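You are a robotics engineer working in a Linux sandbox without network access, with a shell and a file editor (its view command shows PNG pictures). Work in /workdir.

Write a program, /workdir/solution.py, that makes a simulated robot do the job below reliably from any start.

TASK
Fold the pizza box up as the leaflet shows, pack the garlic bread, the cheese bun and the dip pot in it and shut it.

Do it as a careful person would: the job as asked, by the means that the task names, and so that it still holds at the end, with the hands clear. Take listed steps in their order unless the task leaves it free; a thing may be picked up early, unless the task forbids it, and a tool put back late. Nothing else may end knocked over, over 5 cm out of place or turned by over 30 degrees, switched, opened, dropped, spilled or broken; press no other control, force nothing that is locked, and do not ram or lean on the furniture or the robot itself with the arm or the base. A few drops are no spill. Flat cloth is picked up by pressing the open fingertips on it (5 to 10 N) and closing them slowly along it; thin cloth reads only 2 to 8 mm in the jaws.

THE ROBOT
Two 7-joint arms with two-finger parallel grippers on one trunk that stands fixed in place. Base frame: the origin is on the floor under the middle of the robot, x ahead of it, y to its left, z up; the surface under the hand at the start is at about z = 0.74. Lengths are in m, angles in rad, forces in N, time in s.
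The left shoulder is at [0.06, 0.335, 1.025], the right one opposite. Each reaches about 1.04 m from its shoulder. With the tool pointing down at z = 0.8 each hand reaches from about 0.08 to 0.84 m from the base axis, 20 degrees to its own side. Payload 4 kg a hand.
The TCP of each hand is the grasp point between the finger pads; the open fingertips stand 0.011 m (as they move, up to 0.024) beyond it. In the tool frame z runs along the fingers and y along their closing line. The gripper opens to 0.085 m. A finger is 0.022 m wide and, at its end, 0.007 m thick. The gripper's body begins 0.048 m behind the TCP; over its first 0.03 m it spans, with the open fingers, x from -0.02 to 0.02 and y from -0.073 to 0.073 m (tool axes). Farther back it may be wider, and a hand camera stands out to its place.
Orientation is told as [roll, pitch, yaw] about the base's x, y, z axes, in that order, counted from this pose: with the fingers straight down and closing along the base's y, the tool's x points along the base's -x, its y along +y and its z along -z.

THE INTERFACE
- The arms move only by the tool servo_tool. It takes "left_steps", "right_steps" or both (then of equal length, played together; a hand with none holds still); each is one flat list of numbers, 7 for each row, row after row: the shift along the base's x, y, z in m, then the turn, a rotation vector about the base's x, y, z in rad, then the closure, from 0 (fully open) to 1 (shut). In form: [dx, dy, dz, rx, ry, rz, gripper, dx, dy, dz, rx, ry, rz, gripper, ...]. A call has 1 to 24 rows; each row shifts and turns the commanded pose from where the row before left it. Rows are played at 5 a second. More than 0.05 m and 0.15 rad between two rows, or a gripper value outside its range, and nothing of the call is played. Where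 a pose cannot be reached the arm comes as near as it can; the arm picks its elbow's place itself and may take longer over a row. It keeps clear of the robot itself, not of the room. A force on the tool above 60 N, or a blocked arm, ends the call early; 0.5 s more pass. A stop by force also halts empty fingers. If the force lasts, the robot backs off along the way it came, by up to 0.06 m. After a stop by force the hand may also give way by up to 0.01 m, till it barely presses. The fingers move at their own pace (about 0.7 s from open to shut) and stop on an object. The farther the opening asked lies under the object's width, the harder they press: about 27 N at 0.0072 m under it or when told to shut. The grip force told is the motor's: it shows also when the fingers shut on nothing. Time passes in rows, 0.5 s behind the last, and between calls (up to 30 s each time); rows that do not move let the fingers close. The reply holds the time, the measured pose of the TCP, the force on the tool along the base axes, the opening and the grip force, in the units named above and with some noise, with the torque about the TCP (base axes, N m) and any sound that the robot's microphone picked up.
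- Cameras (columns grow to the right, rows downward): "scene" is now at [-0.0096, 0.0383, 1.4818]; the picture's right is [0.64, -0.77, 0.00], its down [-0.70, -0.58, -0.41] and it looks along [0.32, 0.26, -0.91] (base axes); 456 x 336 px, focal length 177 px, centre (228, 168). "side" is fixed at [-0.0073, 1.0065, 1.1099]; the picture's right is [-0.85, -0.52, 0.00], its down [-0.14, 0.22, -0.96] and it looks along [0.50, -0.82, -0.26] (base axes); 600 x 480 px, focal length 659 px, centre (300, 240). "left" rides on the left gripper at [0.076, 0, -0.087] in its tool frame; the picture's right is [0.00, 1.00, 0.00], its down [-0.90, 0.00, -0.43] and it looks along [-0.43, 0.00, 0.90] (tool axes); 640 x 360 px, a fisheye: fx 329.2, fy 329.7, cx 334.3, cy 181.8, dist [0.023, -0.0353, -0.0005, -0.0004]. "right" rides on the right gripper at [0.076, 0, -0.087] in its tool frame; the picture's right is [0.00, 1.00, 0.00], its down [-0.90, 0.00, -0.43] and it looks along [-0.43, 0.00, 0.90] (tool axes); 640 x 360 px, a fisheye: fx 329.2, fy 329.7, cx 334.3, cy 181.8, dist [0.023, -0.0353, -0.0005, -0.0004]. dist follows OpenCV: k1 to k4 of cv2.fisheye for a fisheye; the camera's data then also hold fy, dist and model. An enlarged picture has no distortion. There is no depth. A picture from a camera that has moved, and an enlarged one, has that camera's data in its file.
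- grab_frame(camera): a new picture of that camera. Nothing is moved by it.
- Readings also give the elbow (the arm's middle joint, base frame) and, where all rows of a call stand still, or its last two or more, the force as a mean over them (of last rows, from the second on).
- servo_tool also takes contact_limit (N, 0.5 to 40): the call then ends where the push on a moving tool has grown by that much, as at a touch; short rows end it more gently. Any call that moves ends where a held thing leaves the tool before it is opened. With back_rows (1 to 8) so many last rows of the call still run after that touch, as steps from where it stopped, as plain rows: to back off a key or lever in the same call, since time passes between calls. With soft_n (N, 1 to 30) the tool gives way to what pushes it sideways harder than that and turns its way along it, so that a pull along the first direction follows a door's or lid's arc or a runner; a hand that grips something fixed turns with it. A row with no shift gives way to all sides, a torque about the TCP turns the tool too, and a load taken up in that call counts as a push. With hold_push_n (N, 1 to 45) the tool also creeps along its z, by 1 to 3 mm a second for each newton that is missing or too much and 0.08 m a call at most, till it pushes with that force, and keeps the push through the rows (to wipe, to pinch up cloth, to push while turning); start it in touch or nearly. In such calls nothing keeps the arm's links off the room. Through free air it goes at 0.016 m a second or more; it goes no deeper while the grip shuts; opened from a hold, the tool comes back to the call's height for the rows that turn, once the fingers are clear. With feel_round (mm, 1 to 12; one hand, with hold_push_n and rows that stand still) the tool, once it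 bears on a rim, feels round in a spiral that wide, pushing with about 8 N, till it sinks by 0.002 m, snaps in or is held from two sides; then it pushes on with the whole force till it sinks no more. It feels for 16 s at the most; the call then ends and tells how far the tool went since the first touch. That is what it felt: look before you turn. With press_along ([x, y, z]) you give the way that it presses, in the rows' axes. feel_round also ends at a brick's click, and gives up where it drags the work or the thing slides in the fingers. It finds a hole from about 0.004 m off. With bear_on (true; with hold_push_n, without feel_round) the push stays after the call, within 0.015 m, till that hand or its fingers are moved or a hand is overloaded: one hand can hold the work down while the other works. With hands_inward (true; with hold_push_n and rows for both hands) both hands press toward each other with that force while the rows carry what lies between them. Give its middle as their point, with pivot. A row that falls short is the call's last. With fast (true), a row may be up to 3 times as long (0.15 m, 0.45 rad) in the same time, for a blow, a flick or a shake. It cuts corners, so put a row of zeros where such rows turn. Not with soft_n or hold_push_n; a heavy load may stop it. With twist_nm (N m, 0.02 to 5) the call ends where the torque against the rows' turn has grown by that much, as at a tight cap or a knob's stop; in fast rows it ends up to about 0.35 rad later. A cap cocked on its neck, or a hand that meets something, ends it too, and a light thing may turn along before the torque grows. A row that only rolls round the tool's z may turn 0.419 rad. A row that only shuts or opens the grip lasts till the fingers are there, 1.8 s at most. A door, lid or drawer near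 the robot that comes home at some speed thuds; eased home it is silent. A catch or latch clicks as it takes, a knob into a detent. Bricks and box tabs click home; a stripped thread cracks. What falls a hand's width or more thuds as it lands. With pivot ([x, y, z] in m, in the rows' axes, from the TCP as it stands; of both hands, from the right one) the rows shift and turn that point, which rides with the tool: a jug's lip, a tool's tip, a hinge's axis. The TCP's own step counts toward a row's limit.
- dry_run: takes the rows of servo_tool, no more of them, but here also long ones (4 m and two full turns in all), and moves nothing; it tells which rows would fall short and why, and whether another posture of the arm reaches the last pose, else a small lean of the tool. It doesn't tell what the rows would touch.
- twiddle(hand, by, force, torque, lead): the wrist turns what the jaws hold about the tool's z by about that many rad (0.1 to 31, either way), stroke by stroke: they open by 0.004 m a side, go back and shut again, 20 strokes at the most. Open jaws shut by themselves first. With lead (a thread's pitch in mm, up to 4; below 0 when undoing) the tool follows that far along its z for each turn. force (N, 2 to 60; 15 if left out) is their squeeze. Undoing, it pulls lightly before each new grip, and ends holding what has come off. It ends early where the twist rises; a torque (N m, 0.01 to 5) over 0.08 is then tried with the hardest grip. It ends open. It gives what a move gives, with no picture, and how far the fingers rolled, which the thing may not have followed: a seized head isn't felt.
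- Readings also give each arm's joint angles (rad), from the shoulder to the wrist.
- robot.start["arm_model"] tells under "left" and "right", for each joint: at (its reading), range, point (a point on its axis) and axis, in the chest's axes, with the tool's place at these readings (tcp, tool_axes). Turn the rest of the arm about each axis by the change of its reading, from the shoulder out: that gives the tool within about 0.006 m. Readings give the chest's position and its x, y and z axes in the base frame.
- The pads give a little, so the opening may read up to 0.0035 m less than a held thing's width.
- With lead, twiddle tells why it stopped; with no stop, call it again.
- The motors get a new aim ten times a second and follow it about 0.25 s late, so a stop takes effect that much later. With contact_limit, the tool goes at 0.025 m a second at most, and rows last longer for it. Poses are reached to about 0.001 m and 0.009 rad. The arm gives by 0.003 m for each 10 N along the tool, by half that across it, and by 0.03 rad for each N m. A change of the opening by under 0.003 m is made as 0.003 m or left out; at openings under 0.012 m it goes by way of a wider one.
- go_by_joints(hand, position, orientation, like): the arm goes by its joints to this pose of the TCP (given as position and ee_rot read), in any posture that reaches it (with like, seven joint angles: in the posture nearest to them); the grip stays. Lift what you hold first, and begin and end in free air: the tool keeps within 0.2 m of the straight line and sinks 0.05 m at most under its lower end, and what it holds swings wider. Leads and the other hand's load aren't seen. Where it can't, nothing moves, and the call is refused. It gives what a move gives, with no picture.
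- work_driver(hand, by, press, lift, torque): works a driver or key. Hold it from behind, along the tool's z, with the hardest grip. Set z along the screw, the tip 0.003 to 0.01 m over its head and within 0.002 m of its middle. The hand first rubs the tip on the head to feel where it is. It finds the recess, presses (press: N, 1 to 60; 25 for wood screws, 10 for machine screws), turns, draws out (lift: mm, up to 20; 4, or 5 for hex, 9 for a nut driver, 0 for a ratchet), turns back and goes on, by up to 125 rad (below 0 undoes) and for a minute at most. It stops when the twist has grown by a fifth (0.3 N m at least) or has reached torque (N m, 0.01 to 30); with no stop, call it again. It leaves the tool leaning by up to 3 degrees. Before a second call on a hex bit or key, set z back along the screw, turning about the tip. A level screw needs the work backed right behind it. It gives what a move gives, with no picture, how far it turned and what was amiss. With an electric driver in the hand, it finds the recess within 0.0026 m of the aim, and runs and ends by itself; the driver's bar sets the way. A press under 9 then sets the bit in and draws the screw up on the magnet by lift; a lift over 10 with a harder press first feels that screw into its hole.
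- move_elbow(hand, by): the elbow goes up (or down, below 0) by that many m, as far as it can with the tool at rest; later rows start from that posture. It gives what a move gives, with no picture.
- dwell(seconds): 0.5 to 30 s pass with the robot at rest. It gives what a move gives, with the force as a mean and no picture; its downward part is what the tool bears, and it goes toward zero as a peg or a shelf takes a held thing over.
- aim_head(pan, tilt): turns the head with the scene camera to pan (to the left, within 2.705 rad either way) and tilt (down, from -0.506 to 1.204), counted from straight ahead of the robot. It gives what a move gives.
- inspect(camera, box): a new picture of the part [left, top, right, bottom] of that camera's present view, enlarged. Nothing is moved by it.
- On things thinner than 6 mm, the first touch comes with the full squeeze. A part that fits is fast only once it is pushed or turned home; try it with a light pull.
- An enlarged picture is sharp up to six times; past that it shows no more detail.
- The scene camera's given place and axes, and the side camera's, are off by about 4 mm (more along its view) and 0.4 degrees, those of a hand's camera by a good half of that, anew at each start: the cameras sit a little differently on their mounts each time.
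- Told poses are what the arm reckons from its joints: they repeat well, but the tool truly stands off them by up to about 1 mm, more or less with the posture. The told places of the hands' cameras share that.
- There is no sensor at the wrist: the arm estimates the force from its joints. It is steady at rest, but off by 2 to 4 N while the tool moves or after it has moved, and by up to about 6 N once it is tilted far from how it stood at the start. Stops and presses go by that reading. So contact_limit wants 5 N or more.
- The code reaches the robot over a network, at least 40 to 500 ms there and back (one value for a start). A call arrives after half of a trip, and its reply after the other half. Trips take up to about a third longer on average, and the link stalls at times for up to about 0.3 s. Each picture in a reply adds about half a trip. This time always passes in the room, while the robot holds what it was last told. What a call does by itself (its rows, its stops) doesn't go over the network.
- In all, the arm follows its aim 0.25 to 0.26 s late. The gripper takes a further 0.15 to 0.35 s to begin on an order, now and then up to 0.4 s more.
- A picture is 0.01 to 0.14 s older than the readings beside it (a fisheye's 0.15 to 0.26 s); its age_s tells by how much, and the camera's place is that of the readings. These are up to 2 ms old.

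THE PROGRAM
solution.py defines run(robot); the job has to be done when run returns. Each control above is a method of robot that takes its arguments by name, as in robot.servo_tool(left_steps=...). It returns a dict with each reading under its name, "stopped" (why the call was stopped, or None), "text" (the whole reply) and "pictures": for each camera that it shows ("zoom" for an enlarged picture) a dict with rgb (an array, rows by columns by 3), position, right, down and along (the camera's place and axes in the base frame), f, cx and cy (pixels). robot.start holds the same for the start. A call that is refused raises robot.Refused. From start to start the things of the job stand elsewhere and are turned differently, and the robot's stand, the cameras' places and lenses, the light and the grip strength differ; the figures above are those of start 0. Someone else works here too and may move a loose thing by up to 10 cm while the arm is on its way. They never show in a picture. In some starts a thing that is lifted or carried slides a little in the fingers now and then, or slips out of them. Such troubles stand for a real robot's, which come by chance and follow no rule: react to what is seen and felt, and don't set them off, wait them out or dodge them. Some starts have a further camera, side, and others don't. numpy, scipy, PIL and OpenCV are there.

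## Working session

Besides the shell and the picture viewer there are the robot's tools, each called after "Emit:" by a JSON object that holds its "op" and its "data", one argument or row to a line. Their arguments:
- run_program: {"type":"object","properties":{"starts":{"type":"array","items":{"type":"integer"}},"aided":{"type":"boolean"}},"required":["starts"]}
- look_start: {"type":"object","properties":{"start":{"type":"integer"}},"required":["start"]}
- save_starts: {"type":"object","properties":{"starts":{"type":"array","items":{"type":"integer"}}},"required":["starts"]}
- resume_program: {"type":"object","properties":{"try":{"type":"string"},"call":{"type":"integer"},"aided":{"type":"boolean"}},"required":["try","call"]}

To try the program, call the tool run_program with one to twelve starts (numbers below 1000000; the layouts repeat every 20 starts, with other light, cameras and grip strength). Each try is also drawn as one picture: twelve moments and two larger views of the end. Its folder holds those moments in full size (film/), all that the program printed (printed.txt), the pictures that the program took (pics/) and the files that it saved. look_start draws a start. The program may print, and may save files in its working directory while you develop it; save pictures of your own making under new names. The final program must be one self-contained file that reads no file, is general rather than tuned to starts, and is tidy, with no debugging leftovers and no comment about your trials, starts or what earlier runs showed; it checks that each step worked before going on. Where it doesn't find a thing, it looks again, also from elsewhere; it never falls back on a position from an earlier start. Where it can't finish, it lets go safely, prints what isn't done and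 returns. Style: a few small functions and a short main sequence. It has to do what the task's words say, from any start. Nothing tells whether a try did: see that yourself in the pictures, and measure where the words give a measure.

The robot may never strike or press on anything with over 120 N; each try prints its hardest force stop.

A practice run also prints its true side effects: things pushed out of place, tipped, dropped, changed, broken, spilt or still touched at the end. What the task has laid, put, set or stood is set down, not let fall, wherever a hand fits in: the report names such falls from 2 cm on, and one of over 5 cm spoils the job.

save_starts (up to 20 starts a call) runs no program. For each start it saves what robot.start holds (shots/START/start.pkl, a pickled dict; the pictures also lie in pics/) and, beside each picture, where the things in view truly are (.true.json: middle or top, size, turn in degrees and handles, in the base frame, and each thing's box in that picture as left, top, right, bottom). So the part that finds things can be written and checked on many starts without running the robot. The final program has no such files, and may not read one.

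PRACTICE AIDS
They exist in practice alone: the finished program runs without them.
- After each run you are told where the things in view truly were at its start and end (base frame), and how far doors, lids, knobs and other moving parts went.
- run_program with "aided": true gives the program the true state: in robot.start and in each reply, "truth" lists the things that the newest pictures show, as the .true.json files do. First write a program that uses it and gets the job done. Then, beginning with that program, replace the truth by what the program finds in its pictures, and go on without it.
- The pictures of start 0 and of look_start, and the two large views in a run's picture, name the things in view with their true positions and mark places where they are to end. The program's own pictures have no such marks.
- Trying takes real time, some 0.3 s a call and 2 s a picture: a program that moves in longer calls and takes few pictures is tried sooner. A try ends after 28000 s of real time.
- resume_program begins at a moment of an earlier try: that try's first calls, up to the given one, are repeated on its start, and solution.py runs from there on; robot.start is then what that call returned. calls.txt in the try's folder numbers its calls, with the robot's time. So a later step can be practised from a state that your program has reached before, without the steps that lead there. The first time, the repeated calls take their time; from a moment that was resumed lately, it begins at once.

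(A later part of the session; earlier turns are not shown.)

Emit:
{"op": "run_program", "data": {
  "starts": [24,30,16,1,2,6],
  "aided": true
}}

```text
start 24: the program ran to its end; ended at 565 s after 272 calls; force stops 0; side effects: none; picture: runs/073_start24/film.png
truly, at the start (base frame, m): pizza box middle [0.573, 0.148, 0.741], turned 28.0 degrees; garlic bread middle [0.373, 0.185, 0.751], turned -73.0 degrees; pizza box inside top [0.572, 0.15, 0.743], turned 28.0 degrees; cheese bun middle [0.467, -0.105, 0.753], turned 22.0 degrees; dip pot middle [0.411, -0.246, 0.753], turned -47.0 degrees; pizza box back wall middle [0.521, 0.246, 0.741], turned to -0.0 degrees (shut 90.0, open 0.0); pizza box lid middle [0.472, 0.34, 0.741], turned to 0.0 degrees (shut 90.0, open 0.0); pizza box left back ear middle [0.428, 0.197, 0.741], turned to 0.0 degrees (shut 90.0, open 0.0); pizza box left lid wing middle [0.386, 0.298, 0.741], turned to 0.0 degrees (shut 90.0, open 0.0); pizza box right back ear middle [0.615, 0.295, 0.741], turned to 0.0 degrees (shut 90.0, open 0.0); pizza box right lid wing middle [0.555, 0.387, 0.741], turned to 0.0 degrees (shut 90.0, open 0.0); pizza box left side middle [0.479, 0.099, 0.741], turned to 0.0 degrees (shut 90.0, open 0.0); pizza box lid flap middle [0.425, 0.429, 0.741], turned to 0.0 degrees (shut 90.0, open 0.0); pizza box right side middle [0.666, 0.198, 0.741], turned to 0.0 degrees (shut 90.0, open 0.0); pizza box left front ear middle [0.532, 0.0, 0.741], turned to -0.0 degrees (shut 90.0, open 0.0); pizza box inner wall middle [0.65, 0.002, 0.741], turned to 0.0 degrees (shut 90.0, open 0.0)
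truly, at the end (base frame, m): pizza box middle [0.497, -0.089, 0.742], turned 1.0 degrees; garlic bread middle [0.571, -0.386, 0.751], turned 0.0 degrees; pizza box inside top [0.497, -0.087, 0.743], turned 1.0 degrees; cheese bun middle [0.455, -0.385, 0.753], turned 21.0 degrees; dip pot middle [0.379, -0.385, 0.753], turned -47.0 degrees; pizza box lid flap middle [0.494, 0.228, 0.742], turned to 0.1 degrees (shut 90.0, open 0.0); pizza box inner wall middle [0.498, -0.254, 0.742], turned to -0.0 degrees (shut 90.0, open 0.0); pizza box wall top middle [0.498, -0.227, 0.742], turned to -0.0 degrees (shut 90.0, open 0.0); pizza box front wall middle [0.498, -0.2, 0.742], turned to 0.0 degrees (shut 90.0, open 0.0); pizza box left front ear middle [0.443, -0.173, 0.767], turned to 88.8 degrees (shut 90.0, open 0.0); pizza box right front ear middle [0.551, -0.173, 0.767], turned to 88.0 degrees (shut 90.0, open 0.0); pizza box lid middle [0.495, 0.127, 0.742], turned to -0.0 degrees (shut 90.0, open 0.0); pizza box right lid wing middle [0.59, 0.131, 0.742], turned to 0.0 degrees (shut 90.0, open 0.0); pizza box left lid wing middle [0.399, 0.129, 0.742], turned to 0.1 degrees (shut 90.0, open 0.0); pizza box left side middle [0.413, -0.09, 0.766], turned to 86.1 degrees (shut 90.0, open 0.0); pizza box right side middle [0.58, -0.088, 0.766], turned to 86.1 degrees (shut 90.0, open 0.0)
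truly, parts that move: pizza box back wall turns from 90 (shut) to 0 (open) degrees: -0 at the start, -0.1 to 0.6 on the way, 0 at the end; pizza box lid turns from 90 (shut) to 0 (open) degrees: 0 at the start, -0.1 to 0 on the way, -0 at the end; pizza box left back ear turns from 90 (shut) to 0 (open) degrees: 0 at the start, -35 to 0 on the way, -15.1 at the end; pizza box left lid wing turns from 90 (shut) to 0 (open) degrees: 0 at the start, 0 to 0.1 on the way, 0.1 at the end; pizza box right back ear turns from 90 (shut) to 0 (open) degrees: 0 at the start, -35 to 0.3 on the way, -14.8 at the end; pizza box right lid wing turns from 90 (shut) to 0 (open) degrees: 0 at the start, 0 to 0 on the way, 0 at the end; pizza box left side turns from 90 (shut) to 0 (open) degrees: 0 at the start, 0 to 148.4 on the way, 86.1 at the end; pizza box lid flap turns from 90 (shut) to 0 (open) degrees: 0 at the start, 0 to 0.1 on the way, 0.1 at the end

== lay_out 0: bench [490. -80.   0.]; #9 d[ 83 224  28] err[-1.8 -3.8  0.3]; #22 f dip 0.00 g5.2; #40 f bun 0.02 g1.2; #58 f bread 0.03 g0.6; #69 d[ 83 224  28] err[-1.7 -3.7  0.3]; #77 d[45  4  9] err[-0.8 -5.2  0.2]; #84 d[20  2  4] err[ 0.  -5.1  0.1]; #91 d[10  1  2] err[-0.1 -5.6  0.2]; bias [ 0.9 -5.   0.5] depth -7.5 err[-0.9 -0.3 -0.3]
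== raise_sides 102: #117 ns=53; #129 ns=84 nfe=-14 nbe=-12/-15; #144 fs=58; #156 fs=86 ffe=-14 fbe=-15; 
== turn_in_front_ears 156: #168 ffe=89; #180 nfe=92; #192 d[ 4 -1  2] ns=85; #204 d[-5 -3 -3] fs=86; 
== raise_front_wall 204: #221 front=-0; #238 front=-0; #255 front=0; #272 front=0; TROUBLE 272 the front stays at 0 degrees {'front': array([   0.5, -298.2,  160. ,  -90. ,   -0. ,    0. ,    0. ]), 'lid': array([  0.5, 441.8, 160. ,  90. ,  -0. ,  -0. ,   0. ])} ['run:1147', 'raise_front_wall:999', 'bend:971']

start 30: the program ran to its end; ended at 1070 s after 477 calls; force stops 0; side effects: garlic bread broken; picture: runs/073_start30/film.png
truly, at the start (base frame, m): pizza box middle [0.626, -0.079, 0.741], turned -8.0 degrees; garlic bread middle [0.449, -0.06, 0.751], turned -124.0 degrees; pizza box inside top [0.627, -0.077, 0.743], turned -8.0 degrees; cheese bun middle [0.45, -0.186, 0.753], turned -156.0 degrees; dip pot middle [0.436, -0.271, 0.753], turned 24.0 degrees; pizza box left back ear middle [0.536, 0.044, 0.741], turned to 0.0 degrees (shut 90.0, open 0.0); pizza box left lid wing middle [0.561, 0.151, 0.741], turned to 0.0 degrees (shut 90.0, open 0.0); pizza box left side middle [0.522, -0.065, 0.741], turned to 0.0 degrees (shut 90.0, open 0.0); pizza box left front ear middle [0.507, -0.176, 0.741], turned to -0.0 degrees (shut 90.0, open 0.0); pizza box back wall middle [0.641, 0.031, 0.741], turned to -0.0 degrees (shut 90.0, open 0.0); pizza box inner wall middle [0.604, -0.242, 0.741], turned to 0.0 degrees (shut 90.0, open 0.0); pizza box wall top middle [0.608, -0.216, 0.741], turned to -0.0 degrees (shut 90.0, open 0.0); pizza box lid middle [0.655, 0.136, 0.741], turned to 0.0 degrees (shut 90.0, open 0.0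); pizza box front wall middle [0.612, -0.189, 0.741], turned to -0.0 degrees (shut 90.0, open 0.0); pizza box lid flap middle [0.668, 0.236, 0.741], turned to 0.0 degrees (shut 90.0, open 0.0)
truly, at the end (base frame, m): pizza box middle [0.538, -0.091, 0.741], turned -2.0 degrees; garlic bread middle [0.542, -0.041, 0.752], turned -2.0 degrees; pizza box inside top [0.538, -0.09, 0.743], turned -2.0 degrees; cheese bun middle [0.502, -0.114, 0.756], turned -154.0 degrees; dip pot middle [0.574, -0.116, 0.756], turned 145.0 degrees; pizza box wall top middle [0.535, -0.175, 0.79], turned to 88.9 degrees (shut 90.0, open 0.0); pizza box front wall middle [0.535, -0.178, 0.766], turned to 89.4 degrees (shut 90.0, open 0.0); pizza box inner wall middle [0.535, -0.171, 0.766], turned to 90.3 degrees (shut 90.0, open 0.0); pizza box right front ear middle [0.587, -0.176, 0.766], turned to 89.6 degrees (shut 90.0, open 0.0); pizza box lid flap middle [0.535, -0.167, 0.77], turned to 86.9 degrees (shut 90.0, open 0.0); pizza box left front ear middle [0.482, -0.173, 0.766], turned to 89.6 degrees (shut 90.0, open 0.0); pizza box lid middle [0.538, -0.084, 0.789], turned to 92.7 degrees (shut 90.0, open 0.0); pizza box right lid wing middle [0.613, -0.09, 0.771], turned to 96.3 degrees (shut 90.0, open 0.0); pizza box right side middle [0.619, -0.094, 0.766], turned to 89.2 degrees (shut 90.0, open 0.0); pizza box left lid wing middle [0.462, -0.085, 0.771], turned to 94.9 degrees (shut 90.0, open 0.0); pizza box left side middle [0.456, -0.089, 0.766], turned to 89.2 degrees (shut 90.0, open 0.0)
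truly, parts that move: pizza box left back ear turns from 90 (shut) to 0 (open) degrees: 0 at the start, -38 to 157.7 on the way, 89.4 at the end; pizza box left lid wing turns from 90 (shut) to 0 (open) degrees: 0 at the start, 0 to 162 on the way, 94.9 at the end; pizza box left side turns from 90 (shut) to 0 (open) degrees: 0 at the start, 0 to 149.2 on the way, 89.2 at the end; pizza box left front ear turns from 90 (shut) to 0 (open) degrees: -0 at the start, -38 to 154.7 on the way, 89.6 at the end; pizza box back wall turns from 90 (shut) to 0 (open) degrees: -0 at the start, -0.1 to 90.6 on the way, 87.4 at the end; pizza box inner wall turns from 90 (shut) to 0 (open) degrees: 0 at the start, 0 to 108.4 on the way, 90.3 at the end; pizza box wall top turns from 90 (shut) to 0 (open) degrees: -0 at the start, -0 to 98.4 on the way, 88.9 at the end; pizza box lid turns from 90 (shut) to 0 (open) degrees: 0 at the start, -0.8 to 92.7 on the way, 92.7 at the end

== lay_out 0: bench [540. -80.   0.]; #9 d[90  4 -7] err[2.9 3.2 0.2]; #24 f dip 0.09 g5.4; !36 stopped in row 4 (right hand): HTL; #43 f bun 0.02 g1.4; !60 stopped in row 7 (right hand): HTL; #62 f bread 0.19 g0.0;   under bread [-0.  5.]
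#74 f bread 0.01 g0.8; #85 d[90  4 -7] err[2.9 2.9 0.1]; #92 d[13  2 -1] err[3.2 2.4 0.2]; #99 d[4 1 0] err[3.1 2.7 0.2]; bias [3.  2.5 0.1] depth -0.5 err[0.1 0.1 0.1]
== raise_sides 110: #125 ns=56; #137 ns=86 nfe=-16 nbe=-16; #152 fs=58; #164 fs=88 ffe=-20 fbe=-20; 
== turn_in_front_ears 164: #176 ffe=90; #188 nfe=91; #200 d[ 4 -1  2] ns=86; #212 d[-5 -2 -2] fs=88; 
== raise_front_wall 212: #229 front=40/50 top=24/9; 
== lock_front_wall 229: !237 stopped in row 5 (right hand): HTL; !239 stopped in row 5 (right hand): HTL; !242 stopped in row 3 (right hand): HTL; #263 front=91 top=90/77 inner=90/102; !265 heard: click, click; 
== turn_in_back_ears 270: #282 fbe=93; #294 nbe=93; 
== raise_wings_and_flap 294: #309 nw=56; #321 nw=94; #336 fw=49/56; #348 fw=96; #363 flap=60; 
== raise_back_wall 363: #380 back=40; 
== pack_food 380: #392 f bread 0.01 g0.6; #413 f bun 0.02 g0.9; !415 stopped in row 1 (right hand): HTL; the food slipped from the fingers; looking again
#433 f dip 0.01 g5.7; !434 stopped in row 19 (right hand): HTL; the food slipped from the fingers; looking again
#451 f dip 0.01 g5.1; 
== shut_box 459: #477 lid=90/93 flap=105/87 fw=66/96 fbe=102/89;

start 16: the program ran to its end; ended at 912 s after 459 calls; force stops 0; side effects: none; picture: runs/073_start16/film.png
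truly, at the start (base frame, m): pizza box middle [0.423, -0.126, 0.741], turned 165.0 degrees; garlic bread middle [0.322, 0.117, 0.751], turned 102.0 degrees; pizza box inside top [0.422, -0.128, 0.743], turned 165.0 degrees; cheese bun middle [0.239, -0.111, 0.753], turned -23.0 degrees; dip pot middle [0.212, -0.236, 0.753], turned 104.0 degrees; pizza box inner wall middle [0.466, 0.033, 0.741], turned to 0.0 degrees (shut 90.0, open 0.0); pizza box wall top middle [0.459, 0.007, 0.741], turned to -0.0 degrees (shut 90.0, open 0.0); pizza box front wall middle [0.452, -0.019, 0.741], turned to -0.0 degrees (shut 90.0, open 0.0); pizza box right front ear middle [0.35, 0.01, 0.741], turned to -0.0 degrees (shut 90.0, open 0.0); pizza box left front ear middle [0.554, -0.045, 0.741], turned to -0.0 degrees (shut 90.0, open 0.0); pizza box right side middle [0.321, -0.099, 0.741], turned to 0.0 degrees (shut 90.0, open 0.0); pizza box left side middle [0.525, -0.154, 0.741], turned to 0.0 degrees (shut 90.0, open 0.0); pizza box left lid wing middle [0.458, -0.363, 0.741], turned to 0.0 degrees (shut 90.0, open 0.0); leaflet middle [0.714, -0.157, 0.873], turned -96.0 degrees; pizza box left back ear middle [0.496, -0.26, 0.741], turned to 0.0 degrees (shut 90.0, open 0.0); pizza box lid middle [0.367, -0.335, 0.741], turned to 0.0 degrees (shut 90.0, open 0.0)
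truly, at the end (base frame, m): pizza box middle [0.407, 0.087, 0.741], turned 179.0 degrees; garlic bread middle [0.407, 0.037, 0.754], turned -1.0 degrees; pizza box inside top [0.407, 0.085, 0.743], turned 179.0 degrees; cheese bun middle [0.371, 0.112, 0.756], turned -23.0 degrees; dip pot middle [0.443, 0.11, 0.756], turned 101.0 degrees; pizza box wall top middle [0.409, 0.17, 0.789], turned to 91.9 degrees (shut 90.0, open 0.0); pizza box front wall middle [0.409, 0.173, 0.766], turned to 89.4 degrees (shut 90.0, open 0.0); pizza box inner wall middle [0.409, 0.166, 0.766], turned to 87.3 degrees (shut 90.0, open 0.0); pizza box lid flap middle [0.408, 0.162, 0.769], turned to 86.7 degrees (shut 90.0, open 0.0); pizza box right front ear middle [0.356, 0.171, 0.766], turned to 89.6 degrees (shut 90.0, open 0.0); pizza box left front ear middle [0.461, 0.169, 0.765], turned to 89.6 degrees (shut 90.0, open 0.0); pizza box lid middle [0.407, 0.08, 0.789], turned to 92.9 degrees (shut 90.0, open 0.0); pizza box right lid wing middle [0.332, 0.084, 0.771], turned to 96.1 degrees (shut 90.0, open 0.0); pizza box right side middle [0.325, 0.088, 0.766], turned to 89.8 degrees (shut 90.0, open 0.0); pizza box left lid wing middle [0.481, 0.081, 0.771], turned to 97.1 degrees (shut 90.0, open 0.0); pizza box left side middle [0.488, 0.085, 0.766], turned to 90.5 degrees (shut 90.0, open 0.0)
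truly, parts that move: pizza box inner wall turns from 90 (shut) to 0 (open) degrees: 0 at the start, 0 to 109.3 on the way, 87.3 at the end; pizza box wall top turns from 90 (shut) to 0 (open) degrees: -0 at the start, -0 to 98.4 on the way, 91.9 at the end; pizza box front wall turns from 90 (shut) to 0 (open) degrees: -0 at the start, -0 to 90.6 on the way, 89.4 at the end; pizza box right front ear turns from 90 (shut) to 0 (open) degrees: -0 at the start, -60.3 to 154.3 on the way, 89.6 at the end; pizza box left front ear turns from 90 (shut) to 0 (open) degrees: -0 at the start, -68.3 to 156 on the way, 89.6 at the end; pizza box right side turns from 90 (shut) to 0 (open) degrees: 0 at the start, 0 to 155.2 on the way, 89.8 at the end; pizza box left side turns from 90 (shut) to 0 (open) degrees: 0 at the start, 0 to 157.7 on the way, 90.5 at the end; pizza box left lid wing turns from 90 (shut) to 0 (open) degrees: 0 at the start, 0 to 166.7 on the way, 97.1 at the end

== lay_out 0: bench [ 415.   80. -180.]; #9 d[ 15 215 -15] err[ 9.1  6.8 -0.4]; #22 f bread 0.05 g0.6; #40 f bun 0.01 g1.5; #59 f dip 0.01 g8.2; #70 d[ 15 215 -15] err[ 9.   6.7 -0.4]; #78 d[11 21 -3] err[ 7.5  6.5 -0.3]; #85 d[ 5  5 -1] err[ 7.9  7.3 -0.4]; bias [ 7.5 -6.4 -0.2] depth -9.0 err[ 0.4  0.9 -0.1]
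== raise_sides 96: #111 ns=56; #123 ns=88 nfe=-28 nbe=-29; #138 fs=60; #150 fs=91 ffe=-34 fbe=-34; 
== turn_in_front_ears 150: #162 ffe=92; #174 nfe=89; #186 d[ 4 -1 -2] ns=88; #198 d[-4 -1  2] fs=92; 
== raise_front_wall 198: #215 front=51 top=10; 
== lock_front_wall 215: !223 stopped in row 5 (left hand): HTL; #245 front=90 top=90/78 inner=90/101; !247 heard: click, click; 
== turn_in_back_ears 252: #264 fbe=93; #276 nbe=92; 
== raise_wings_and_flap 276: #291 nw=56; #303 nw=95; #318 fw=54; #330 fw=98; #345 flap=62; 
== raise_back_wall 345: #362 err[-0.7  1.9 -0.3] back=40; 
== pack_food 362: #374 f bread 0.04 g1.5; #395 f bun 0.01 g2.0; !396 stopped in row 10 (left hand): HTL; the food slipped from the fingers; looking again
#401 err[-0.4  1.6 -0.3]; #413 f bun 0.05 g2.1; #420 err[-0.4  1.6 -0.3]; #433 f dip 0.01 g6.6; #440 err[-0.4  1.6 -0.3]; 
== shut_box 441: #459 lid=90/93 flap=104/87 nw=111/96 fbe=102/89;

start 1: the program ran to its end; ended at 1036 s after 469 calls; force stops 0; side effects: none; picture: runs/073_start1/film.png
truly, at the start (base frame, m): pizza box middle [0.669, -0.014, 0.741], turned -178.0 degrees; garlic bread middle [0.487, 0.177, 0.751], turned 25.0 degrees; pizza box inside top [0.669, -0.016, 0.743], turned -178.0 degrees; cheese bun middle [0.43, 0.066, 0.753], turned -160.0 degrees; dip pot middle [0.447, -0.147, 0.753], turned -94.0 degrees; pizza box right lid wing middle [0.583, -0.238, 0.741], turned to 0.0 degrees (shut 90.0, open 0.0); pizza box right back ear middle [0.568, -0.129, 0.741], turned to 0.0 degrees (shut 90.0, open 0.0); pizza box right front ear middle [0.559, 0.093, 0.741], turned to -0.0 degrees (shut 90.0, open 0.0); pizza box lid middle [0.678, -0.23, 0.741], turned to 0.0 degrees (shut 90.0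, open 0.0); pizza box inner wall middle [0.662, 0.151, 0.741], turned to 0.0 degrees (shut 90.0, open 0.0); pizza box lid flap middle [0.683, -0.331, 0.741], turned to 0.0 degrees (shut 90.0, open 0.0); pizza box wall top middle [0.663, 0.124, 0.741], turned to 0.0 degrees (shut 90.0, open 0.0); pizza box back wall middle [0.674, -0.125, 0.741], turned to -0.0 degrees (shut 90.0, open 0.0); pizza box front wall middle [0.664, 0.096, 0.741], turned to -0.0 degrees (shut 90.0, open 0.0); pizza box right side middle [0.563, -0.019, 0.741], turned to 0.0 degrees (shut 90.0, open 0.0); pizza box left lid wing middle [0.774, -0.229, 0.741], turned to 0.0 degrees (shut 90.0, open 0.0)
truly, at the end (base frame, m): pizza box middle [0.543, 0.09, 0.741], turned 180.0 degrees; garlic bread middle [0.543, 0.041, 0.754], turned -1.0 degrees; pizza box inside top [0.543, 0.089, 0.743], turned 180.0 degrees; cheese bun middle [0.509, 0.115, 0.756], turned -170.0 degrees; dip pot middle [0.578, 0.113, 0.756], turned -100.0 degrees; pizza box wall top middle [0.543, 0.174, 0.79], turned to 89.2 degrees (shut 90.0, open 0.0); pizza box front wall middle [0.543, 0.177, 0.766], turned to 89.4 degrees (shut 90.0, open 0.0); pizza box inner wall middle [0.543, 0.17, 0.766], turned to 90.0 degrees (shut 90.0, open 0.0); pizza box left front ear middle [0.596, 0.173, 0.766], turned to 89.6 degrees (shut 90.0, open 0.0); pizza box lid flap middle [0.543, 0.166, 0.77], turned to 86.9 degrees (shut 90.0, open 0.0); pizza box right front ear middle [0.491, 0.174, 0.766], turned to 89.6 degrees (shut 90.0, open 0.0); pizza box lid middle [0.543, 0.083, 0.789], turned to 92.7 degrees (shut 90.0, open 0.0); pizza box left lid wing middle [0.618, 0.086, 0.771], turned to 95.5 degrees (shut 90.0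, open 0.0); pizza box left side middle [0.624, 0.09, 0.766], turned to 89.2 degrees (shut 90.0, open 0.0); pizza box right lid wing middle [0.466, 0.087, 0.771], turned to 92.5 degrees (shut 90.0, open 0.0); pizza box right side middle [0.461, 0.091, 0.766], turned to 89.2 degrees (shut 90.0, open 0.0)
truly, parts that move: pizza box right lid wing turns from 90 (shut) to 0 (open) degrees: 0 at the start, 0 to 157.9 on the way, 92.5 at the end; pizza box right back ear turns from 90 (shut) to 0 (open) degrees: 0 at the start, -31.5 to 156.7 on the way, 89.4 at the end; pizza box right front ear turns from 90 (shut) to 0 (open) degrees: -0 at the start, -31.5 to 152.7 on the way, 89.6 at the end; pizza box lid turns from 90 (shut) to 0 (open) degrees: 0 at the start, -0.8 to 92.7 on the way, 92.7 at the end; pizza box inner wall turns from 90 (shut) to 0 (open) degrees: 0 at the start, 0 to 106.8 on the way, 90 at the end; pizza box lid flap turns from 90 (shut) to 0 (open) degrees: 0 at the start, 0 to 115.2 on the way, 86.9 at the end; pizza box wall top turns from 90 (shut) to 0 (open) degrees: 0 at the start, 0 to 98.1 on the way, 89.2 at the end; pizza box back wall turns from 90 (shut) to 0 (open) degrees: -0 at the start, -0.1 to 90.6 on the way, 87.4 at the end

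== lay_out 0: bench [ 535.   80. -180.]; #9 d[131  96   2] err[-2.8  1.4  0. ]; #22 f bread 0.00 g0.6; #40 f bun 0.02 g1.5; !41 stopped in row 15 (left hand): HTL; the food slipped from the fingers; looking again
#57 f bun 0.02 g0.7; #75 f dip 0.00 g7.6; #86 d[132  96   3] err[-2.6  1.5  0.1]; #94 d[21 13  0] err[-1.5  2.7  0. ]; #101 d[4 3 0] err[-2.3  2.5 -0. ]; bias [-2.8 -0.8  0.5] depth 6.5 err[ 0.5  1.2 -0.5]
== raise_sides 112: #127 ns=56; #139 err[ 0.2  2.1 -0.3] ns=85 nfe=-13 nbe=-14; #154 fs=59; #166 err[ 1.2  1.6 -0.6] fs=88 ffe=-12 fbe=-14; 
== turn_in_front_ears 166: #178 err[ 1.3  1.5 -0.5] ffe=91; #190 err[ 0.6  1.7 -0.5] nfe=88; #202 d[ 4 -1 -2] err[ 0.2  2.1 -0.5] ns=86; #214 d[-4 -3  2] err[ 0.3  1.4 -0.4] fs=86; 
== raise_front_wall 214: #231 err[ 1.1  2.  -0.6] front=46/50 top=18/9; 
== lock_front_wall 231: !237 stopped in row 4 (left hand): HTL; #259 err[ 0.7  1.5 -0.5] front=90 top=90/77 inner=90/102; !261 heard: click, click; #266 err[ 0.9  2.1 -0.5]; 
== turn_in_back_ears 266: #278 err[ 0.9  1.5 -0.5] fbe=94; #290 err[ 0.4  1.7 -0.5] nbe=92; 
== raise_wings_and_flap 290: #305 err[ 0.4  1.7 -0.3] nw=51; #317 err[ 0.8  1.7 -0.3] nw=92; #332 err[ 0.1  2.  -0.2] fw=50/56; #344 err[ 0.3  1.7 -0.2] fw=96; #359 err[ 0.   1.6 -0. ] flap=57; 
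== raise_back_wall 359: #376 err[ 0.1  2.  -0.9] back=40; 
== pack_food 376: !382 stopped in row 4 (left hand): HTL; #389 f bread 0.01 g1.7; #397 err[ 0.6  1.5 -1.1]; #410 f bun 0.12 g1.2; #422 f bun 0.02 g1.9; #430 err[ 0.6  1.5 -0.9]; #443 f dip 0.00 g6.0; #450 err[ 0.9  1.7 -1.1]; 
== shut_box 451: #469 err[ 0.8  2.7 -0.5] lid=88/93 flap=104/87 nw=119/92 fw=84/96 fbe=102/89;

start 2: the program ran to its end; ended at 973 s after 442 calls; force stops 0; side effects: none; picture: runs/073_start2/film.png
truly, at the start (base frame, m): pizza box middle [0.633, -0.053, 0.741], turned 168.0 degrees; garlic bread middle [0.469, 0.117, 0.751], turned -92.0 degrees; pizza box inside top [0.633, -0.055, 0.743], turned 168.0 degrees; cheese bun middle [0.426, -0.019, 0.753], turned 141.0 degrees; dip pot middle [0.43, -0.161, 0.753], turned 55.0 degrees; pizza box right lid wing middle [0.495, -0.249, 0.741], turned to 0.0 degrees (shut 90.0, open 0.0); pizza box right back ear middle [0.508, -0.14, 0.742], turned to 0.0 degrees (shut 90.0, open 0.0); pizza box lid middle [0.59, -0.265, 0.741], turned to -0.0 degrees (shut 90.0, open 0.0); pizza box back wall middle [0.611, -0.162, 0.741], turned to -0.0 degrees (shut 90.0, open 0.0); pizza box right front ear middle [0.553, 0.078, 0.741], turned to 0.0 degrees (shut 90.0, open 0.0); pizza box right side middle [0.53, -0.032, 0.741], turned to 0.0 degrees (shut 90.0, open 0.0); pizza box lid flap middle [0.569, -0.364, 0.741], turned to 0.0 degrees (shut 90.0, open 0.0); pizza box inner wall middle [0.667, 0.108, 0.741], turned to 0.0 degrees (shut 90.0, open 0.0); pizza box left lid wing middle [0.683, -0.288, 0.741], turned to 0.0 degrees (shut 90.0, open 0.0); pizza box wall top middle [0.661, 0.082, 0.741], turned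 to 0.0 degrees (shut 90.0, open 0.0); pizza box front wall middle [0.656, 0.055, 0.741], turned to -0.0 degrees (shut 90.0, open 0.0)
truly, at the end (base frame, m): pizza box middle [0.542, 0.097, 0.741], turned -179.0 degrees; garlic bread middle [0.544, 0.052, 0.754], turned -178.0 degrees; pizza box inside top [0.542, 0.096, 0.743], turned -179.0 degrees; cheese bun middle [0.504, 0.123, 0.756], turned 143.0 degrees; dip pot middle [0.574, 0.124, 0.756], turned 56.0 degrees; pizza box wall top middle [0.54, 0.181, 0.79], turned to 89.6 degrees (shut 90.0, open 0.0); pizza box front wall middle [0.54, 0.184, 0.766], turned to 89.4 degrees (shut 90.0, open 0.0); pizza box inner wall middle [0.54, 0.177, 0.766], turned to 89.5 degrees (shut 90.0, open 0.0); pizza box lid flap middle [0.541, 0.173, 0.771], turned to 87.2 degrees (shut 90.0, open 0.0); pizza box right front ear middle [0.488, 0.18, 0.766], turned to 89.6 degrees (shut 90.0, open 0.0); pizza box left front ear middle [0.593, 0.182, 0.766], turned to 89.6 degrees (shut 90.0, open 0.0); pizza box lid middle [0.542, 0.09, 0.79], turned to 92.3 degrees (shut 90.0, open 0.0); pizza box right lid wing middle [0.467, 0.092, 0.771], turned to 96.2 degrees (shut 90.0, open 0.0); pizza box right side middle [0.46, 0.096, 0.766], turned to 89.2 degrees (shut 90.0, open 0.0); pizza box left lid wing middle [0.617, 0.095, 0.771], turned to 95.8 degrees (shut 90.0, open 0.0); pizza box left side middle [0.624, 0.099, 0.766], turned to 89.2 degrees (shut 90.0, open 0.0)
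truly, parts that move: pizza box right lid wing turns from 90 (shut) to 0 (open) degrees: 0 at the start, 0 to 164.6 on the way, 96.2 at the end; pizza box right back ear turns from 90 (shut) to 0 (open) degrees: 0 at the start, -35.3 to 157.6 on the way, 89.4 at the end; pizza box lid turns from 90 (shut) to 0 (open) degrees: -0 at the start, -0.8 to 92.3 on the way, 92.3 at the end; pizza box back wall turns from 90 (shut) to 0 (open) degrees: -0 at the start, -0.1 to 90.6 on the way, 87.4 at the end; pizza box right front ear turns from 90 (shut) to 0 (open) degrees: 0 at the start, -35.4 to 154.3 on the way, 89.6 at the end; pizza box right side turns from 90 (shut) to 0 (open) degrees: 0 at the start, 0 to 148.5 on the way, 89.2 at the end; pizza box lid flap turns from 90 (shut) to 0 (open) degrees: 0 at the start, 0 to 117.6 on the way, 87.2 at the end; pizza box inner wall turns from 90 (shut) to 0 (open) degrees: 0 at the start, 0 to 108.9 on the way, 89.5 at the end

== lay_out 0: bench [ 535.   80. -180.]; #9 d[ 95 142 -12] err[-1.4  9.7 -0.2]; #22 f bread 0.03 g1.0; !39 stopped in row 1 (left hand): HTL; #41 f bun 0.02 g1.0; #60 f dip 0.00 g6.5; #71 d[ 95 142 -12] err[-1.8  9.7 -0.1]; #79 d[25 11 -4] err[-2.9  9.2 -0.2]; #86 d[ 8  4 -1] err[-3.2  9.7 -0.1]; bias [-2.8 -8.4 -0.1] depth 0.5 err[-0.6  0.8  0. ]
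== raise_sides 97: #112 ns=56; #124 ns=85 nfe=-15 nbe=-14; #139 fs=61; #151 fs=87 ffe=-14 fbe=-14; 
== turn_in_front_ears 151: #163 ffe=89; #175 nfe=88; #187 d[ 4 -1 -2] ns=86; #199 d[-5 -3  3] fs=88; 
== raise_front_wall 199: #216 front=32/36 top=40/33; 
== lock_front_wall 216: !225 stopped in row 5 (left hand): HTL; #244 front=90 top=90/78 inner=90/101; !246 heard: click, click; 
== turn_in_back_ears 251: #263 fbe=94; #275 nbe=92; 
== raise_wings_and_flap 275: #290 nw=54; #302 nw=96; #317 fw=56; #329 fw=96; #344 flap=60; 
== raise_back_wall 344: #361 err[-1.  -1.4  0.7] back=36; 
== pack_food 361: #373 f bread 0.02 g0.6; !393 stopped in row 1 (left hand): HTL; #395 f bun 0.02 g0.7; #416 f dip 0.00 g6.2; 
== shut_box 424: #442 lid=90 flap=104/87 nw=119/96 fw=66/96 fbe=102/89;

start 6: the program ran to its end; ended at 884 s after 434 calls; force stops 0; side effects: none; picture: runs/073_start6/film.png
truly, at the start (base frame, m): pizza box middle [0.497, 0.044, 0.741], turned -172.0 degrees; garlic bread middle [0.406, 0.319, 0.751], turned 70.0 degrees; pizza box inside top [0.497, 0.043, 0.743], turned -172.0 degrees; cheese bun middle [0.319, 0.005, 0.753], turned 13.0 degrees; dip pot middle [0.346, -0.17, 0.753], turned -59.0 degrees; pizza box inner wall middle [0.474, 0.208, 0.741], turned to 0.0 degrees (shut 90.0, open 0.0); pizza box wall top middle [0.478, 0.181, 0.741], turned to -0.0 degrees (shut 90.0, open 0.0); pizza box front wall middle [0.482, 0.154, 0.741], turned to -0.0 degrees (shut 90.0, open 0.0); pizza box left front ear middle [0.586, 0.17, 0.741], turned to -0.0 degrees (shut 90.0, open 0.0); pizza box right front ear middle [0.377, 0.141, 0.741], turned to -0.0 degrees (shut 90.0, open 0.0); pizza box right back ear middle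 [0.408, -0.08, 0.741], turned to 0.0 degrees (shut 90.0, open 0.0); pizza box back wall middle [0.513, -0.065, 0.741], turned to -0.0 degrees (shut 90.0, open 0.0); pizza box right lid wing middle [0.433, -0.186, 0.741], turned to 0.0 degrees (shut 90.0, open 0.0); pizza box lid middle [0.527, -0.17, 0.741], turned to 0.0 degrees (shut 90.0, open 0.0); pizza box left side middle [0.602, 0.059, 0.741], turned to 0.0 degrees (shut 90.0, open 0.0); pizza box right side middle [0.392, 0.029, 0.741], turned to 0.0 degrees (shut 90.0, open 0.0)
truly, at the end (base frame, m): pizza box middle [0.467, 0.078, 0.741], turned -179.0 degrees; garlic bread middle [0.468, 0.029, 0.754], turned 0.0 degrees; pizza box inside top [0.467, 0.076, 0.743], turned -179.0 degrees; cheese bun middle [0.433, 0.102, 0.756], turned 12.0 degrees; dip pot middle [0.503, 0.102, 0.756], turned -58.0 degrees; pizza box wall top middle [0.466, 0.161, 0.789], turned to 90.7 degrees (shut 90.0, open 0.0); pizza box front wall middle [0.466, 0.165, 0.766], turned to 89.4 degrees (shut 90.0, open 0.0); pizza box inner wall middle [0.466, 0.157, 0.766], turned to 88.5 degrees (shut 90.0, open 0.0); pizza box left front ear middle [0.518, 0.162, 0.766], turned to 89.6 degrees (shut 90.0, open 0.0); pizza box right front ear middle [0.413, 0.161, 0.766], turned to 89.6 degrees (shut 90.0, open 0.0); pizza box lid flap middle [0.466, 0.153, 0.766], turned to 85.9 degrees (shut 90.0, open 0.0); pizza box lid middle [0.467, 0.071, 0.788], turned to 93.7 degrees (shut 90.0, open 0.0); pizza box left side middle [0.548, 0.079, 0.766], turned to 89.9 degrees (shut 90.0, open 0.0); pizza box left lid wing middle [0.541, 0.074, 0.769], turned to 97.3 degrees (shut 90.0, open 0.0); pizza box right side middle [0.385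, 0.077, 0.766], turned to 89.4 degrees (shut 90.0, open 0.0); pizza box right lid wing middle [0.392, 0.073, 0.769], turned to 97.1 degrees (shut 90.0, open 0.0)
truly, parts that move: pizza box inner wall turns from 90 (shut) to 0 (open) degrees: 0 at the start, 0 to 109.1 on the way, 88.5 at the end; pizza box wall top turns from 90 (shut) to 0 (open) degrees: -0 at the start, -0 to 98.2 on the way, 90.7 at the end; pizza box front wall turns from 90 (shut) to 0 (open) degrees: -0 at the start, -0 to 90.6 on the way, 89.4 at the end; pizza box left front ear turns from 90 (shut) to 0 (open) degrees: -0 at the start, -67.5 to 156.3 on the way, 89.6 at the end; pizza box right front ear turns from 90 (shut) to 0 (open) degrees: -0 at the start, -54.6 to 154.7 on the way, 89.6 at the end; pizza box right back ear turns from 90 (shut) to 0 (open) degrees: 0 at the start, -54.5 to 157.6 on the way, 89.4 at the end; pizza box back wall turns from 90 (shut) to 0 (open) degrees: -0 at the start, -0.1 to 90.6 on the way, 87.5 at the end; pizza box right lid wing turns from 90 (shut) to 0 (open) degrees: 0 at the start, 0 to 166.5 on the way, 97.1 at the end

== lay_out 0: bench [ 450.   80. -180.]; #9 d[36 32  9] err[-10.4  -4.8   0.5]; #24 f bread 0.01 g2.1; #42 f bun 0.02 g1.3; #61 f dip 0.01 g6.8; #72 d[36 32  9] err[-10.3  -4.9   0.5]; #79 d[7 6 2] err[-11.3  -3.2   0.7]; bias [-13.2   3.6   0.8] depth 1.0 err[ 1.7  0.9 -0.1]
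== raise_sides 90: #105 err[ 1.5  0.7 -0.1] ns=58; #117 err[ 1.8  0.5 -0.1] ns=88 nfe=-24 nbe=-24; #132 err[ 1.8  0.7 -0.1] fs=59; #144 err[ 2.2  0.3 -0.1] fs=90 ffe=-31 fbe=-32; 
== turn_in_front_ears 144: #156 err[ 2.2  0.7 -0.2] ffe=91; #168 err[ 2.   0.5 -0.2] nfe=89; #180 d[ 4 -1 -3] err[ 2.3  0.4 -0.2] ns=88; #192 d[-4 -1  2] err[ 1.6  0.9 -0.2] fs=90; 
== raise_front_wall 192: #209 err[ 2.2  0.5 -0.3] front=48 top=16/8; 
== lock_front_wall 209: !215 stopped in row 4 (left hand): HTL; !218 stopped in row 5 (left hand): HTL; !223 stopped in row 3 (left hand): HTL; #237 err[ 2.3  0.8 -0.3] front=90 top=90/79 inner=90/100; !239 heard: click, click; #244 err[ 1.8  0.3 -0.3]; 
== turn_in_back_ears 244: #256 err[ 1.6  0.8 -0.2] fbe=94; #268 nbe=91; 
== raise_wings_and_flap 268: #283 nw=55; #295 err[ 1.8  0.7 -0.1] nw=98; #310 err[1.4 0.6 0.1] fw=56; #322 fw=98; #337 flap=60; 
== raise_back_wall 337: #354 back=40; 
== pack_food 354: #366 f bread 0.01 g1.6; #387 f bun 0.02 g1.3; #407 f dip 0.01 g7.8; 
== shut_box 416: #434 err[1.8 1.1 0. ] lid=90/94 flap=76/86 nw=114/97 fw=107/97 fbe=102/89;
```

```bash
cd /workdir && awk '$1>=50 && $1<=80 || $1>=381 && $1<=398' runs/073_start30/log.txt | awk -F'|' '{print $1 $3}' | cut -c1-110; grep -n -i "broken\|bread" runs/073_start30/calls.txt | head; ls runs/073_start30/film
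```

```text
50 servo 91.1  [ 540.2 -379.8  923.8] F[ 0.2 -0.3  0.9] w0.0/-1.0 g22.2 q[-0.4  0.6 -0.4  1.6  0.2  1.1  1.5] 
51 servo 94.8  [445.  -56.2 802.3] F[0.4 1.1 0.6] w64.4/64.0 g0.1 q[ 0.5  0.7 -0.2  1.7  0.2  0.7  0.2] 
53 servo 97.0  [447.8 -56.2 802.5] F[0.7 1.2 0.8] w64.4/64.0 g0.1 q[ 0.5  0.7 -0.2  1.7  0.2  0.7  0.2] 
54 servo 99.0  [448.1 -56.3 766. ] F[ 0.2 -0.5  0.7] w64.4/64.0 g0.0 q[ 0.5  0.8 -0.2  1.7  0.2  0.6  0.2] 
55 servo 100.7  [448.6 -55.8 771.2] F[0.  0.3 2. ] w40.0/39.0 g1.3 q[ 0.5  0.8 -0.2  1.7  0.2  0.7  0.2] 
56 dwell 102.5  [448.5 -55.8 771.1] F[0.2 0.5 2.1] w40.0/-1.0 g0.5 q[ 0.5  0.8 -0.2  1.7  0.2  0.7  0.2] 
57 dwell 104.3  [448.5 -55.8 771.1] F[0.1 0.4 2.1] w40.0/-1.0 g0.8 q[ 0.5  0.8 -0.2  1.7  0.2  0.7  0.2] 
58 dwell 106.1  [448.5 -55.8 771.1] F[0.1 0.3 2.2] w40.0/-1.0 g0.9 q[ 0.5  0.8 -0.2  1.7  0.2  0.7  0.2] 
60 servo 109.0  [448.5 -55.8 784.7] F[-0.6  1.4 -0.1] w39.3/39.0 g0.1 q[ 0.5  0.7 -0.2  1.7  0.2  0.7  0.2] st
61 servo 110.0  [448.3 -55.9 784.5] F[-0.7  1.4 -0.1] w39.3/39.0 g0.0 q[ 0.5  0.7 -0.2  1.7  0.2  0.7  0.2] 
63 servo 113.5  [447.6 -56.5 803.1] F[ 0.4  0.2 -0.6] w64.4/64.0 g0.1 q[ 0.5  0.7 -0.2  1.7  0.2  0.7  0.2] 
64 servo 115.6  [447.8 -56.6 802.8] F[ 0.  -0.1  0. ] w64.4/64.0 g0.2 q[ 0.5  0.7 -0.2  1.7  0.2  0.7  0.2] 
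66 servo 117.6  [449.9 -56.5 802.7] F[ 0.4 -0.4 -0.1] w64.4/64.0 g0.0 q[ 0.5  0.7 -0.2  1.7  0.2  0.7  0.2] 
67 servo 119.7  [449.7 -56.5 765.8] F[ 0.3 -0.6  0.1] w64.4/64.0 g0.0 q[ 0.5  0.8 -0.2  1.7  0.2  0.6  0.2] 
68 servo 122.1  [450.2 -56.2 771.1] F[ 0.3 -0.6  2.5] w36.0/38.0 g2.0 q[ 0.5  0.8 -0.2  1.7  0.2  0.7  0.2] 
69 dwell 124.0  [450.  -56.4 770.8] F[ 0.2 -0.3  0. ] w38.7/-1.0 g1.4 q[ 0.5  0.8 -0.2  1.7  0.2  0.6  0.2] 
70 dwell 125.8  [450.  -56.3 770.8] F[ 0.2 -0.4  0. ] w38.7/-1.0 g0.3 q[ 0.5  0.8 -0.2  1.7  0.2  0.6  0.2] 
71 dwell 127.8  [450.  -56.3 770.8] F[ 0.2 -0.4  0. ] w38.7/-1.0 g1.0 q[ 0.5  0.8 -0.2  1.7  0.2  0.6  0.2] 
73 servo 130.6  [449.3 -56.  784.7] F[1.  0.2 0.1] w38.4/38.0 g0.8 q[ 0.5  0.7 -0.2  1.7  0.2  0.7  0.2] 
75 servo 136.8  [ 463.5 -414.1  808.2] F[ 0.8 -0.1 -0.2] w38.7/38.0 g0.2 q[-0.7  0.8 -0.8  1.9  0.8  0.8  2.4]
76 servo 138.8  [ 464.6 -460.1  779.1] F[ 0.6 -0.2 -0.9] w38.7/38.0 g1.7 q[-0.8  0.9 -0.8  1.9  0.9  0.8  2.7]
77 servo 140.3  [ 465.1 -460.4  772.6] F[ 1.5 -0.9  1.6] w38.7/38.0 g1.9 q[-0.8  0.9 -0.8  1.9  0.9  0.8  2.7]
78 servo 142.3  [ 464.7 -460.2  768.9] F[ 1.  -0.8  0. ] w54.3/54.0 g0.0 q[-0.8  0.9 -0.8  1.9  0.9  0.8  2.6]
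79 servo 144.3  [ 464.9 -460.1  860. ] F[0.5 0.3 0.3] w54.3/54.0 g0.1 q[-0.9  0.7 -1.   1.8  0.7  1.   2.8] 
80 servo 147.7  [ 539.6 -379.7  923.5] F[ 0.4 -0.2 -0.3] w0.0/0.0 g21.9 q[-0.5  0.6 -0.6  1.6  0.3  1.1  1.4] 
382 servo 874.4  [ 460.2 -450.8  802.5] F[ 0.5 -0.5  0.9] w64.0/64.0 g0.1 q[-0.9  0.8 -0.9  1.9  0.8  0.8  2.7
384 servo 876.5  [ 466.5 -461.8  802.5] F[ 1.3 -0.7  1.2] w64.0/64.0 g0.0 q[-0.9  0.8 -0.9  1.9  0.8  0.8  2.7
385 servo 878.6  [ 466.3 -461.7  765.4] F[1.5 0.3 0.7] w64.0/64.0 g0.2 q[-0.8  0.9 -0.8  1.9  0.9  0.8  2.6] 
386 servo 880.2  [ 466.7 -461.8  770.5] F[1.3 0.2 0.2] w39.3/39.0 g0.2 q[-0.8  0.9 -0.8  1.9  0.9  0.8  2.7] 
387 dwell 882.0  [ 466.5 -461.8  770.5] F[1.3 0.3 0.2] w39.3/-1.0 g0.6 q[-0.8  0.9 -0.8  1.9  0.9  0.8  2.7] 
388 dwell 883.9  [ 466.5 -461.8  770.4] F[1.2 0.2 0.3] w39.3/-1.0 g0.9 q[-0.8  0.9 -0.8  1.9  0.9  0.8  2.7] 
389 dwell 885.7  [ 466.5 -461.8  770.4] F[1.1 0.2 0.2] w39.3/-1.0 g0.3 q[-0.8  0.9 -0.8  1.9  0.9  0.8  2.7] 
391 servo 888.5  [ 466.8 -462.2  783.7] F[-0.1 -0.3 -0.4] w39.3/39.0 g0.6 q[-0.8  0.8 -0.8  1.9  0.9  0.8  2.7
393 servo 894.8  [ 536.3 -162.4  831.9] F[ 1.  -0.5  0.3] w39.6/39.0 g0.9 q[-0.1  0.9 -0.8  1.6  0.7  1.   2.2
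394 servo 897.8  [539.2 -40.7 780.9] F[-0.3 -0.6  0. ] w39.6/39.0 g0.6 q[ 0.2  1.  -0.8  1.4  0.8  1.   2. ] 
395 servo 899.3  [539.5 -40.8 774.2] F[ 0.3 -0.7  1.4] w39.3/39.0 g0.3 q[ 0.2  1.  -0.8  1.4  0.8  1.   2. ] 
396 servo 901.3  [539.6 -40.8 771. ] F[0.7 0.4 0.3] w55.3/55.0 g0.0 q[ 0.2  1.  -0.8  1.4  0.8  1.   2. ] 
397 servo 903.1  [540.  -41.  859.8] F[ 0.6 -0.1  1.6] w55.3/55.0 g0.1 q[ 0.1  0.9 -0.8  1.3  0.7  1.2  2.1] 
398 servo 906.5  [ 530.6 -389.3  923.9] F[1.2 0.3 0.4] w0.0/0.0 g21.6 q[-0.5  0.6 -0.6  1.6  0.3  1.1  1.4] 
00_0s.png
01_43s.png
02_86s.png
03_167s.png
04_257s.png
05_376s.png
06_466s.png
07_566s.png
08_688s.png
09_869s.png
10_947s.png
11_1070s.png
```

```bash
cd /workdir && for r in 073_start24:204:216 073_start2:199:211 073_start1:214:226; do IFS=: read d a b <<< $r; echo $d; awk -v a=$a -v b=$b '$1>a && $1<=b' runs/$d/log.txt | sed 's/ q\[[^]]*\]//g' | cut -c1-170; done
```

```text
073_start24
206 servo 412.4 | [497.4  -9.8 776. ] F[-0.6  1.1  0.8] w0.0/0.0 g15.1 | [ 500.6 -237.8  762.5] F[-0.3  1.9  0. ] w76.9/76.0 g0.0 
207 servo 414.7 | [496.1 -10.2 768.5] F[-0.9  7.8 35.3] w0.0/0.0 g10.1 | [ 499.6 -237.7  757.7] F[1.1 1.9 2.2] w76.9/76.0 g0.0 
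208 servo 416.1 | [496.2 -10.7 768.5] F[-2.1 16.7 37.9] w0.0/0.0 g10.1 | [ 499.3 -230.7  756.6] F[ 0.1 -8.4  0.3] w79.0/76.0 g4.9 
209 servo 419.9 | [496.1 -10.8 768.4] F[-1.6 14.8 37.2] w0.0/0.0 g9.9 | [ 499.4 -220.4  789.6] F[ 0.2 -9.   2.8] w80.0/76.0 g5.9 
210 servo 422.4 | [496.1 -10.7 768.4] F[ 0.9  5.8 34.5] w0.0/0.0 g10.2 | [ 500.3 -237.8  760. ] F[1.5 1.1 1.5] w76.9/76.0 g0.1 
211 servo 423.8 | [496.1 -10.9 768.4] F[ 0.8  5.9 34.3] w0.0/-1.0 g10.0 | [ 500.  -243.6  773. ] F[1.3 0.  1.4] w76.9/76.0 g0.0 
212 servo 429.2 | [496.5 -11.3 768.5] F[ 0.4  6.9 34.4] w0.0/0.0 g10.5 | [ 499.3 -157.6  849. ] F[0.9 1.3 1.4] w29.5/30.0 g0.0 
213 servo 430.5 | [496.5 -11.5 768.5] F[ 0.5  6.7 34.7] w0.0/0.0 g9.7 | [ 498.7 -144.4  847.8] F[ 3.5  1.2 -1.7] w29.5/30.0 g0.0 
214 dwell 434.1 | [496.5 -11.8 768.5] F[ 0.7  6.3 34.4] w0.0/-1.0 g9.8 | [ 498.6 -144.5  847.6] F[ 3.5  1.2 -1.7] w29.5/-1.0 g0.1 
215 servo 437.9 | [496.6 -12.3 768.4] F[ 0.8  5.9 34.3] w0.0/-1.0 g10.2 | [ 499.8 -268.2  875.8] F[1.1 0.3 0.9] w29.5/30.0 g0.0 
216 servo 438.7 | [496.6 -12.4 768.4] F[ 0.9  5.8 34.3] w0.0/-1.0 g9.7 | [ 499.7 -268.1  875.6] F[1.1 0.4 0.9] w29.5/30.0 g0.1 
073_start2
201 servo 425.1 | [537.7 249.9 761.4] F[-1.1  0.3 -0.5] w76.0/76.0 g0.1 | [542.5  21.7 775.9] F[-0.8 -0.4  0.7] w0.0/0.0 g29.1 
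202 servo 427.5 | [537.6 249.7 757.9] F[-2.1 -0.1  3.4] w76.5/76.0 g1.8 | [540.6  21.6 768.7] F[-3.  -7.2 31.5] w0.0/0.0 g28.8 
203 servo 429.0 | [537.9 242.9 757.2] F[-0.6  9.1  1.9] w77.6/76.0 g6.3 | [540.7  22.5 768.5] F[ -5.5 -16.6  36. ] w0.0/0.0 g29.2 
204 servo 433.0 | [538.1 233.8 788.4] F[-1.9 12.3  2.1] w77.6/76.0 g6.8 | [541.   22.6 768.5] F[ -4.4 -14.7  33.6] w0.0/0.0 g29.2 
205 servo 435.8 | [537.6 250.  759. ] F[-0.4  0.7 -2.1] w76.0/76.0 g0.0 | [541.   22.5 768.5] F[-1.7 -5.9 32.5] w0.0/0.0 g29.3 
206 servo 437.1 | [538.1 255.7 772. ] F[-1.1 -0.5 -0.1] w76.0/76.0 g0.1 | [541.   22.6 768.5] F[-1.7 -6.3 33.1] w0.0/-1.0 g29.6 
207 servo 442.7 | [539.1 170.1 848.8] F[-0.4  1.9  1.6] w30.7/30.0 g0.6 | [541.2  22.8 768.5] F[-1.9 -7.3 32.3] w0.0/0.0 g29.2 
208 servo 444.1 | [538.9 156.6 847.4] F[-1.9  0.6  1.5] w30.4/30.0 g0.3 | [541.2  22.9 768.5] F[-2.  -7.2 32.6] w0.0/0.0 g29.2 
209 dwell 447.8 | [539.3 156.5 847.2] F[-2.4  0.5  1.7] w30.4/-1.0 g0.7 | [541.5  23.2 768.8] F[-1.7 -6.8 32.2] w0.0/-1.0 g29.0 
210 servo 451.6 | [536.8 280.1 875.1] F[ 0.7  0.8 -0.2] w30.4/30.0 g0.0 | [541.6  23.6 768.8] F[-1.3 -6.2 32.4] w0.0/-1.0 g28.5 
211 servo 452.6 | [536.5 280.2 874.6] F[ 0.7  0.6 -0.1] w30.4/30.0 g0.0 | [541.6  23.7 768.8] F[-1.5 -6.1 32.2] w0.0/-1.0 g29.2 
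073_start1
216 servo 466.5 | [541.2 242.  762.3] F[-0.9  1.9  1.1] w76.0/76.0 g0.1 | [540.9  13.9 775.9] F[ 0.6 -1.  -2.6] w0.0/0.0 g22.3 
217 servo 468.9 | [540.1 242.1 757.5] F[-0.9 -1.4  0.3] w76.0/76.0 g0.1 | [538.   13.4 768.6] F[ 1.7 -5.6 29.9] w0.0/0.0 g18.3 
218 servo 470.6 | [540.1 236.5 756.7] F[-1.5 11.7  0. ] w78.0/76.0 g5.4 | [538.2  13.9 768.6] F[ -0.4 -14.7  32.9] w0.0/0.0 g18.1 
219 servo 474.5 | [540.3 224.2 789.8] F[-0.2 10.5  2.8] w78.0/76.0 g5.3 | [538.6  14.1 768.4] F[  0.3 -13.   32.2] w0.0/0.0 g17.8 
220 servo 477.1 | [540.9 241.4 759.5] F[ 0.  -0.6  0.3] w76.0/76.0 g0.1 | [538.7  14.  768.5] F[ 2.1 -4.6 29.8] w0.0/0.0 g18.0 
221 servo 478.6 | [540.5 248.3 773.2] F[ 0.5 -0.9  1.5] w76.0/76.0 g0.0 | [538.7  14.2 768.5] F[ 2.2 -4.7 29.9] w0.0/-1.0 g18.0 
222 servo 484.2 | [540.8 161.4 849.5] F[-2.8  3.7  2.1] w30.5/30.0 g0.2 | [539.1  14.7 768.5] F[ 1.9 -6.6 30.1] w0.0/0.0 g18.1 
223 servo 485.8 | [540.5 149.4 847.8] F[-0.2  3.6  3.1] w30.5/30.0 g1.8 | [539.1  14.8 768.5] F[ 2.1 -6.6 29.8] w0.0/0.0 g17.6 
224 dwell 489.6 | [540.6 149.6 847.8] F[0.8 3.6 3. ] w30.5/-1.0 g1.5 | [539.3  15.  768.5] F[ 2.3 -6.3 30.1] w0.0/-1.0 g18.4 
225 servo 494.1 | [540.8 272.2 875. ] F[-0.6  0.3  0.3] w30.0/30.0 g0.1 | [539.2  15.6 768.5] F[ 2.6 -5.5 29.8] w0.0/-1.0 g18.2 
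226 servo 495.1 | [540.8 272.3 875. ] F[-0.6  0.4  0.2] w30.0/30.0 g0.1 | [539.2  15.6 768.5] F[ 3.4 -4.4 29.2] w0.0/-1.0 g17.7 
```

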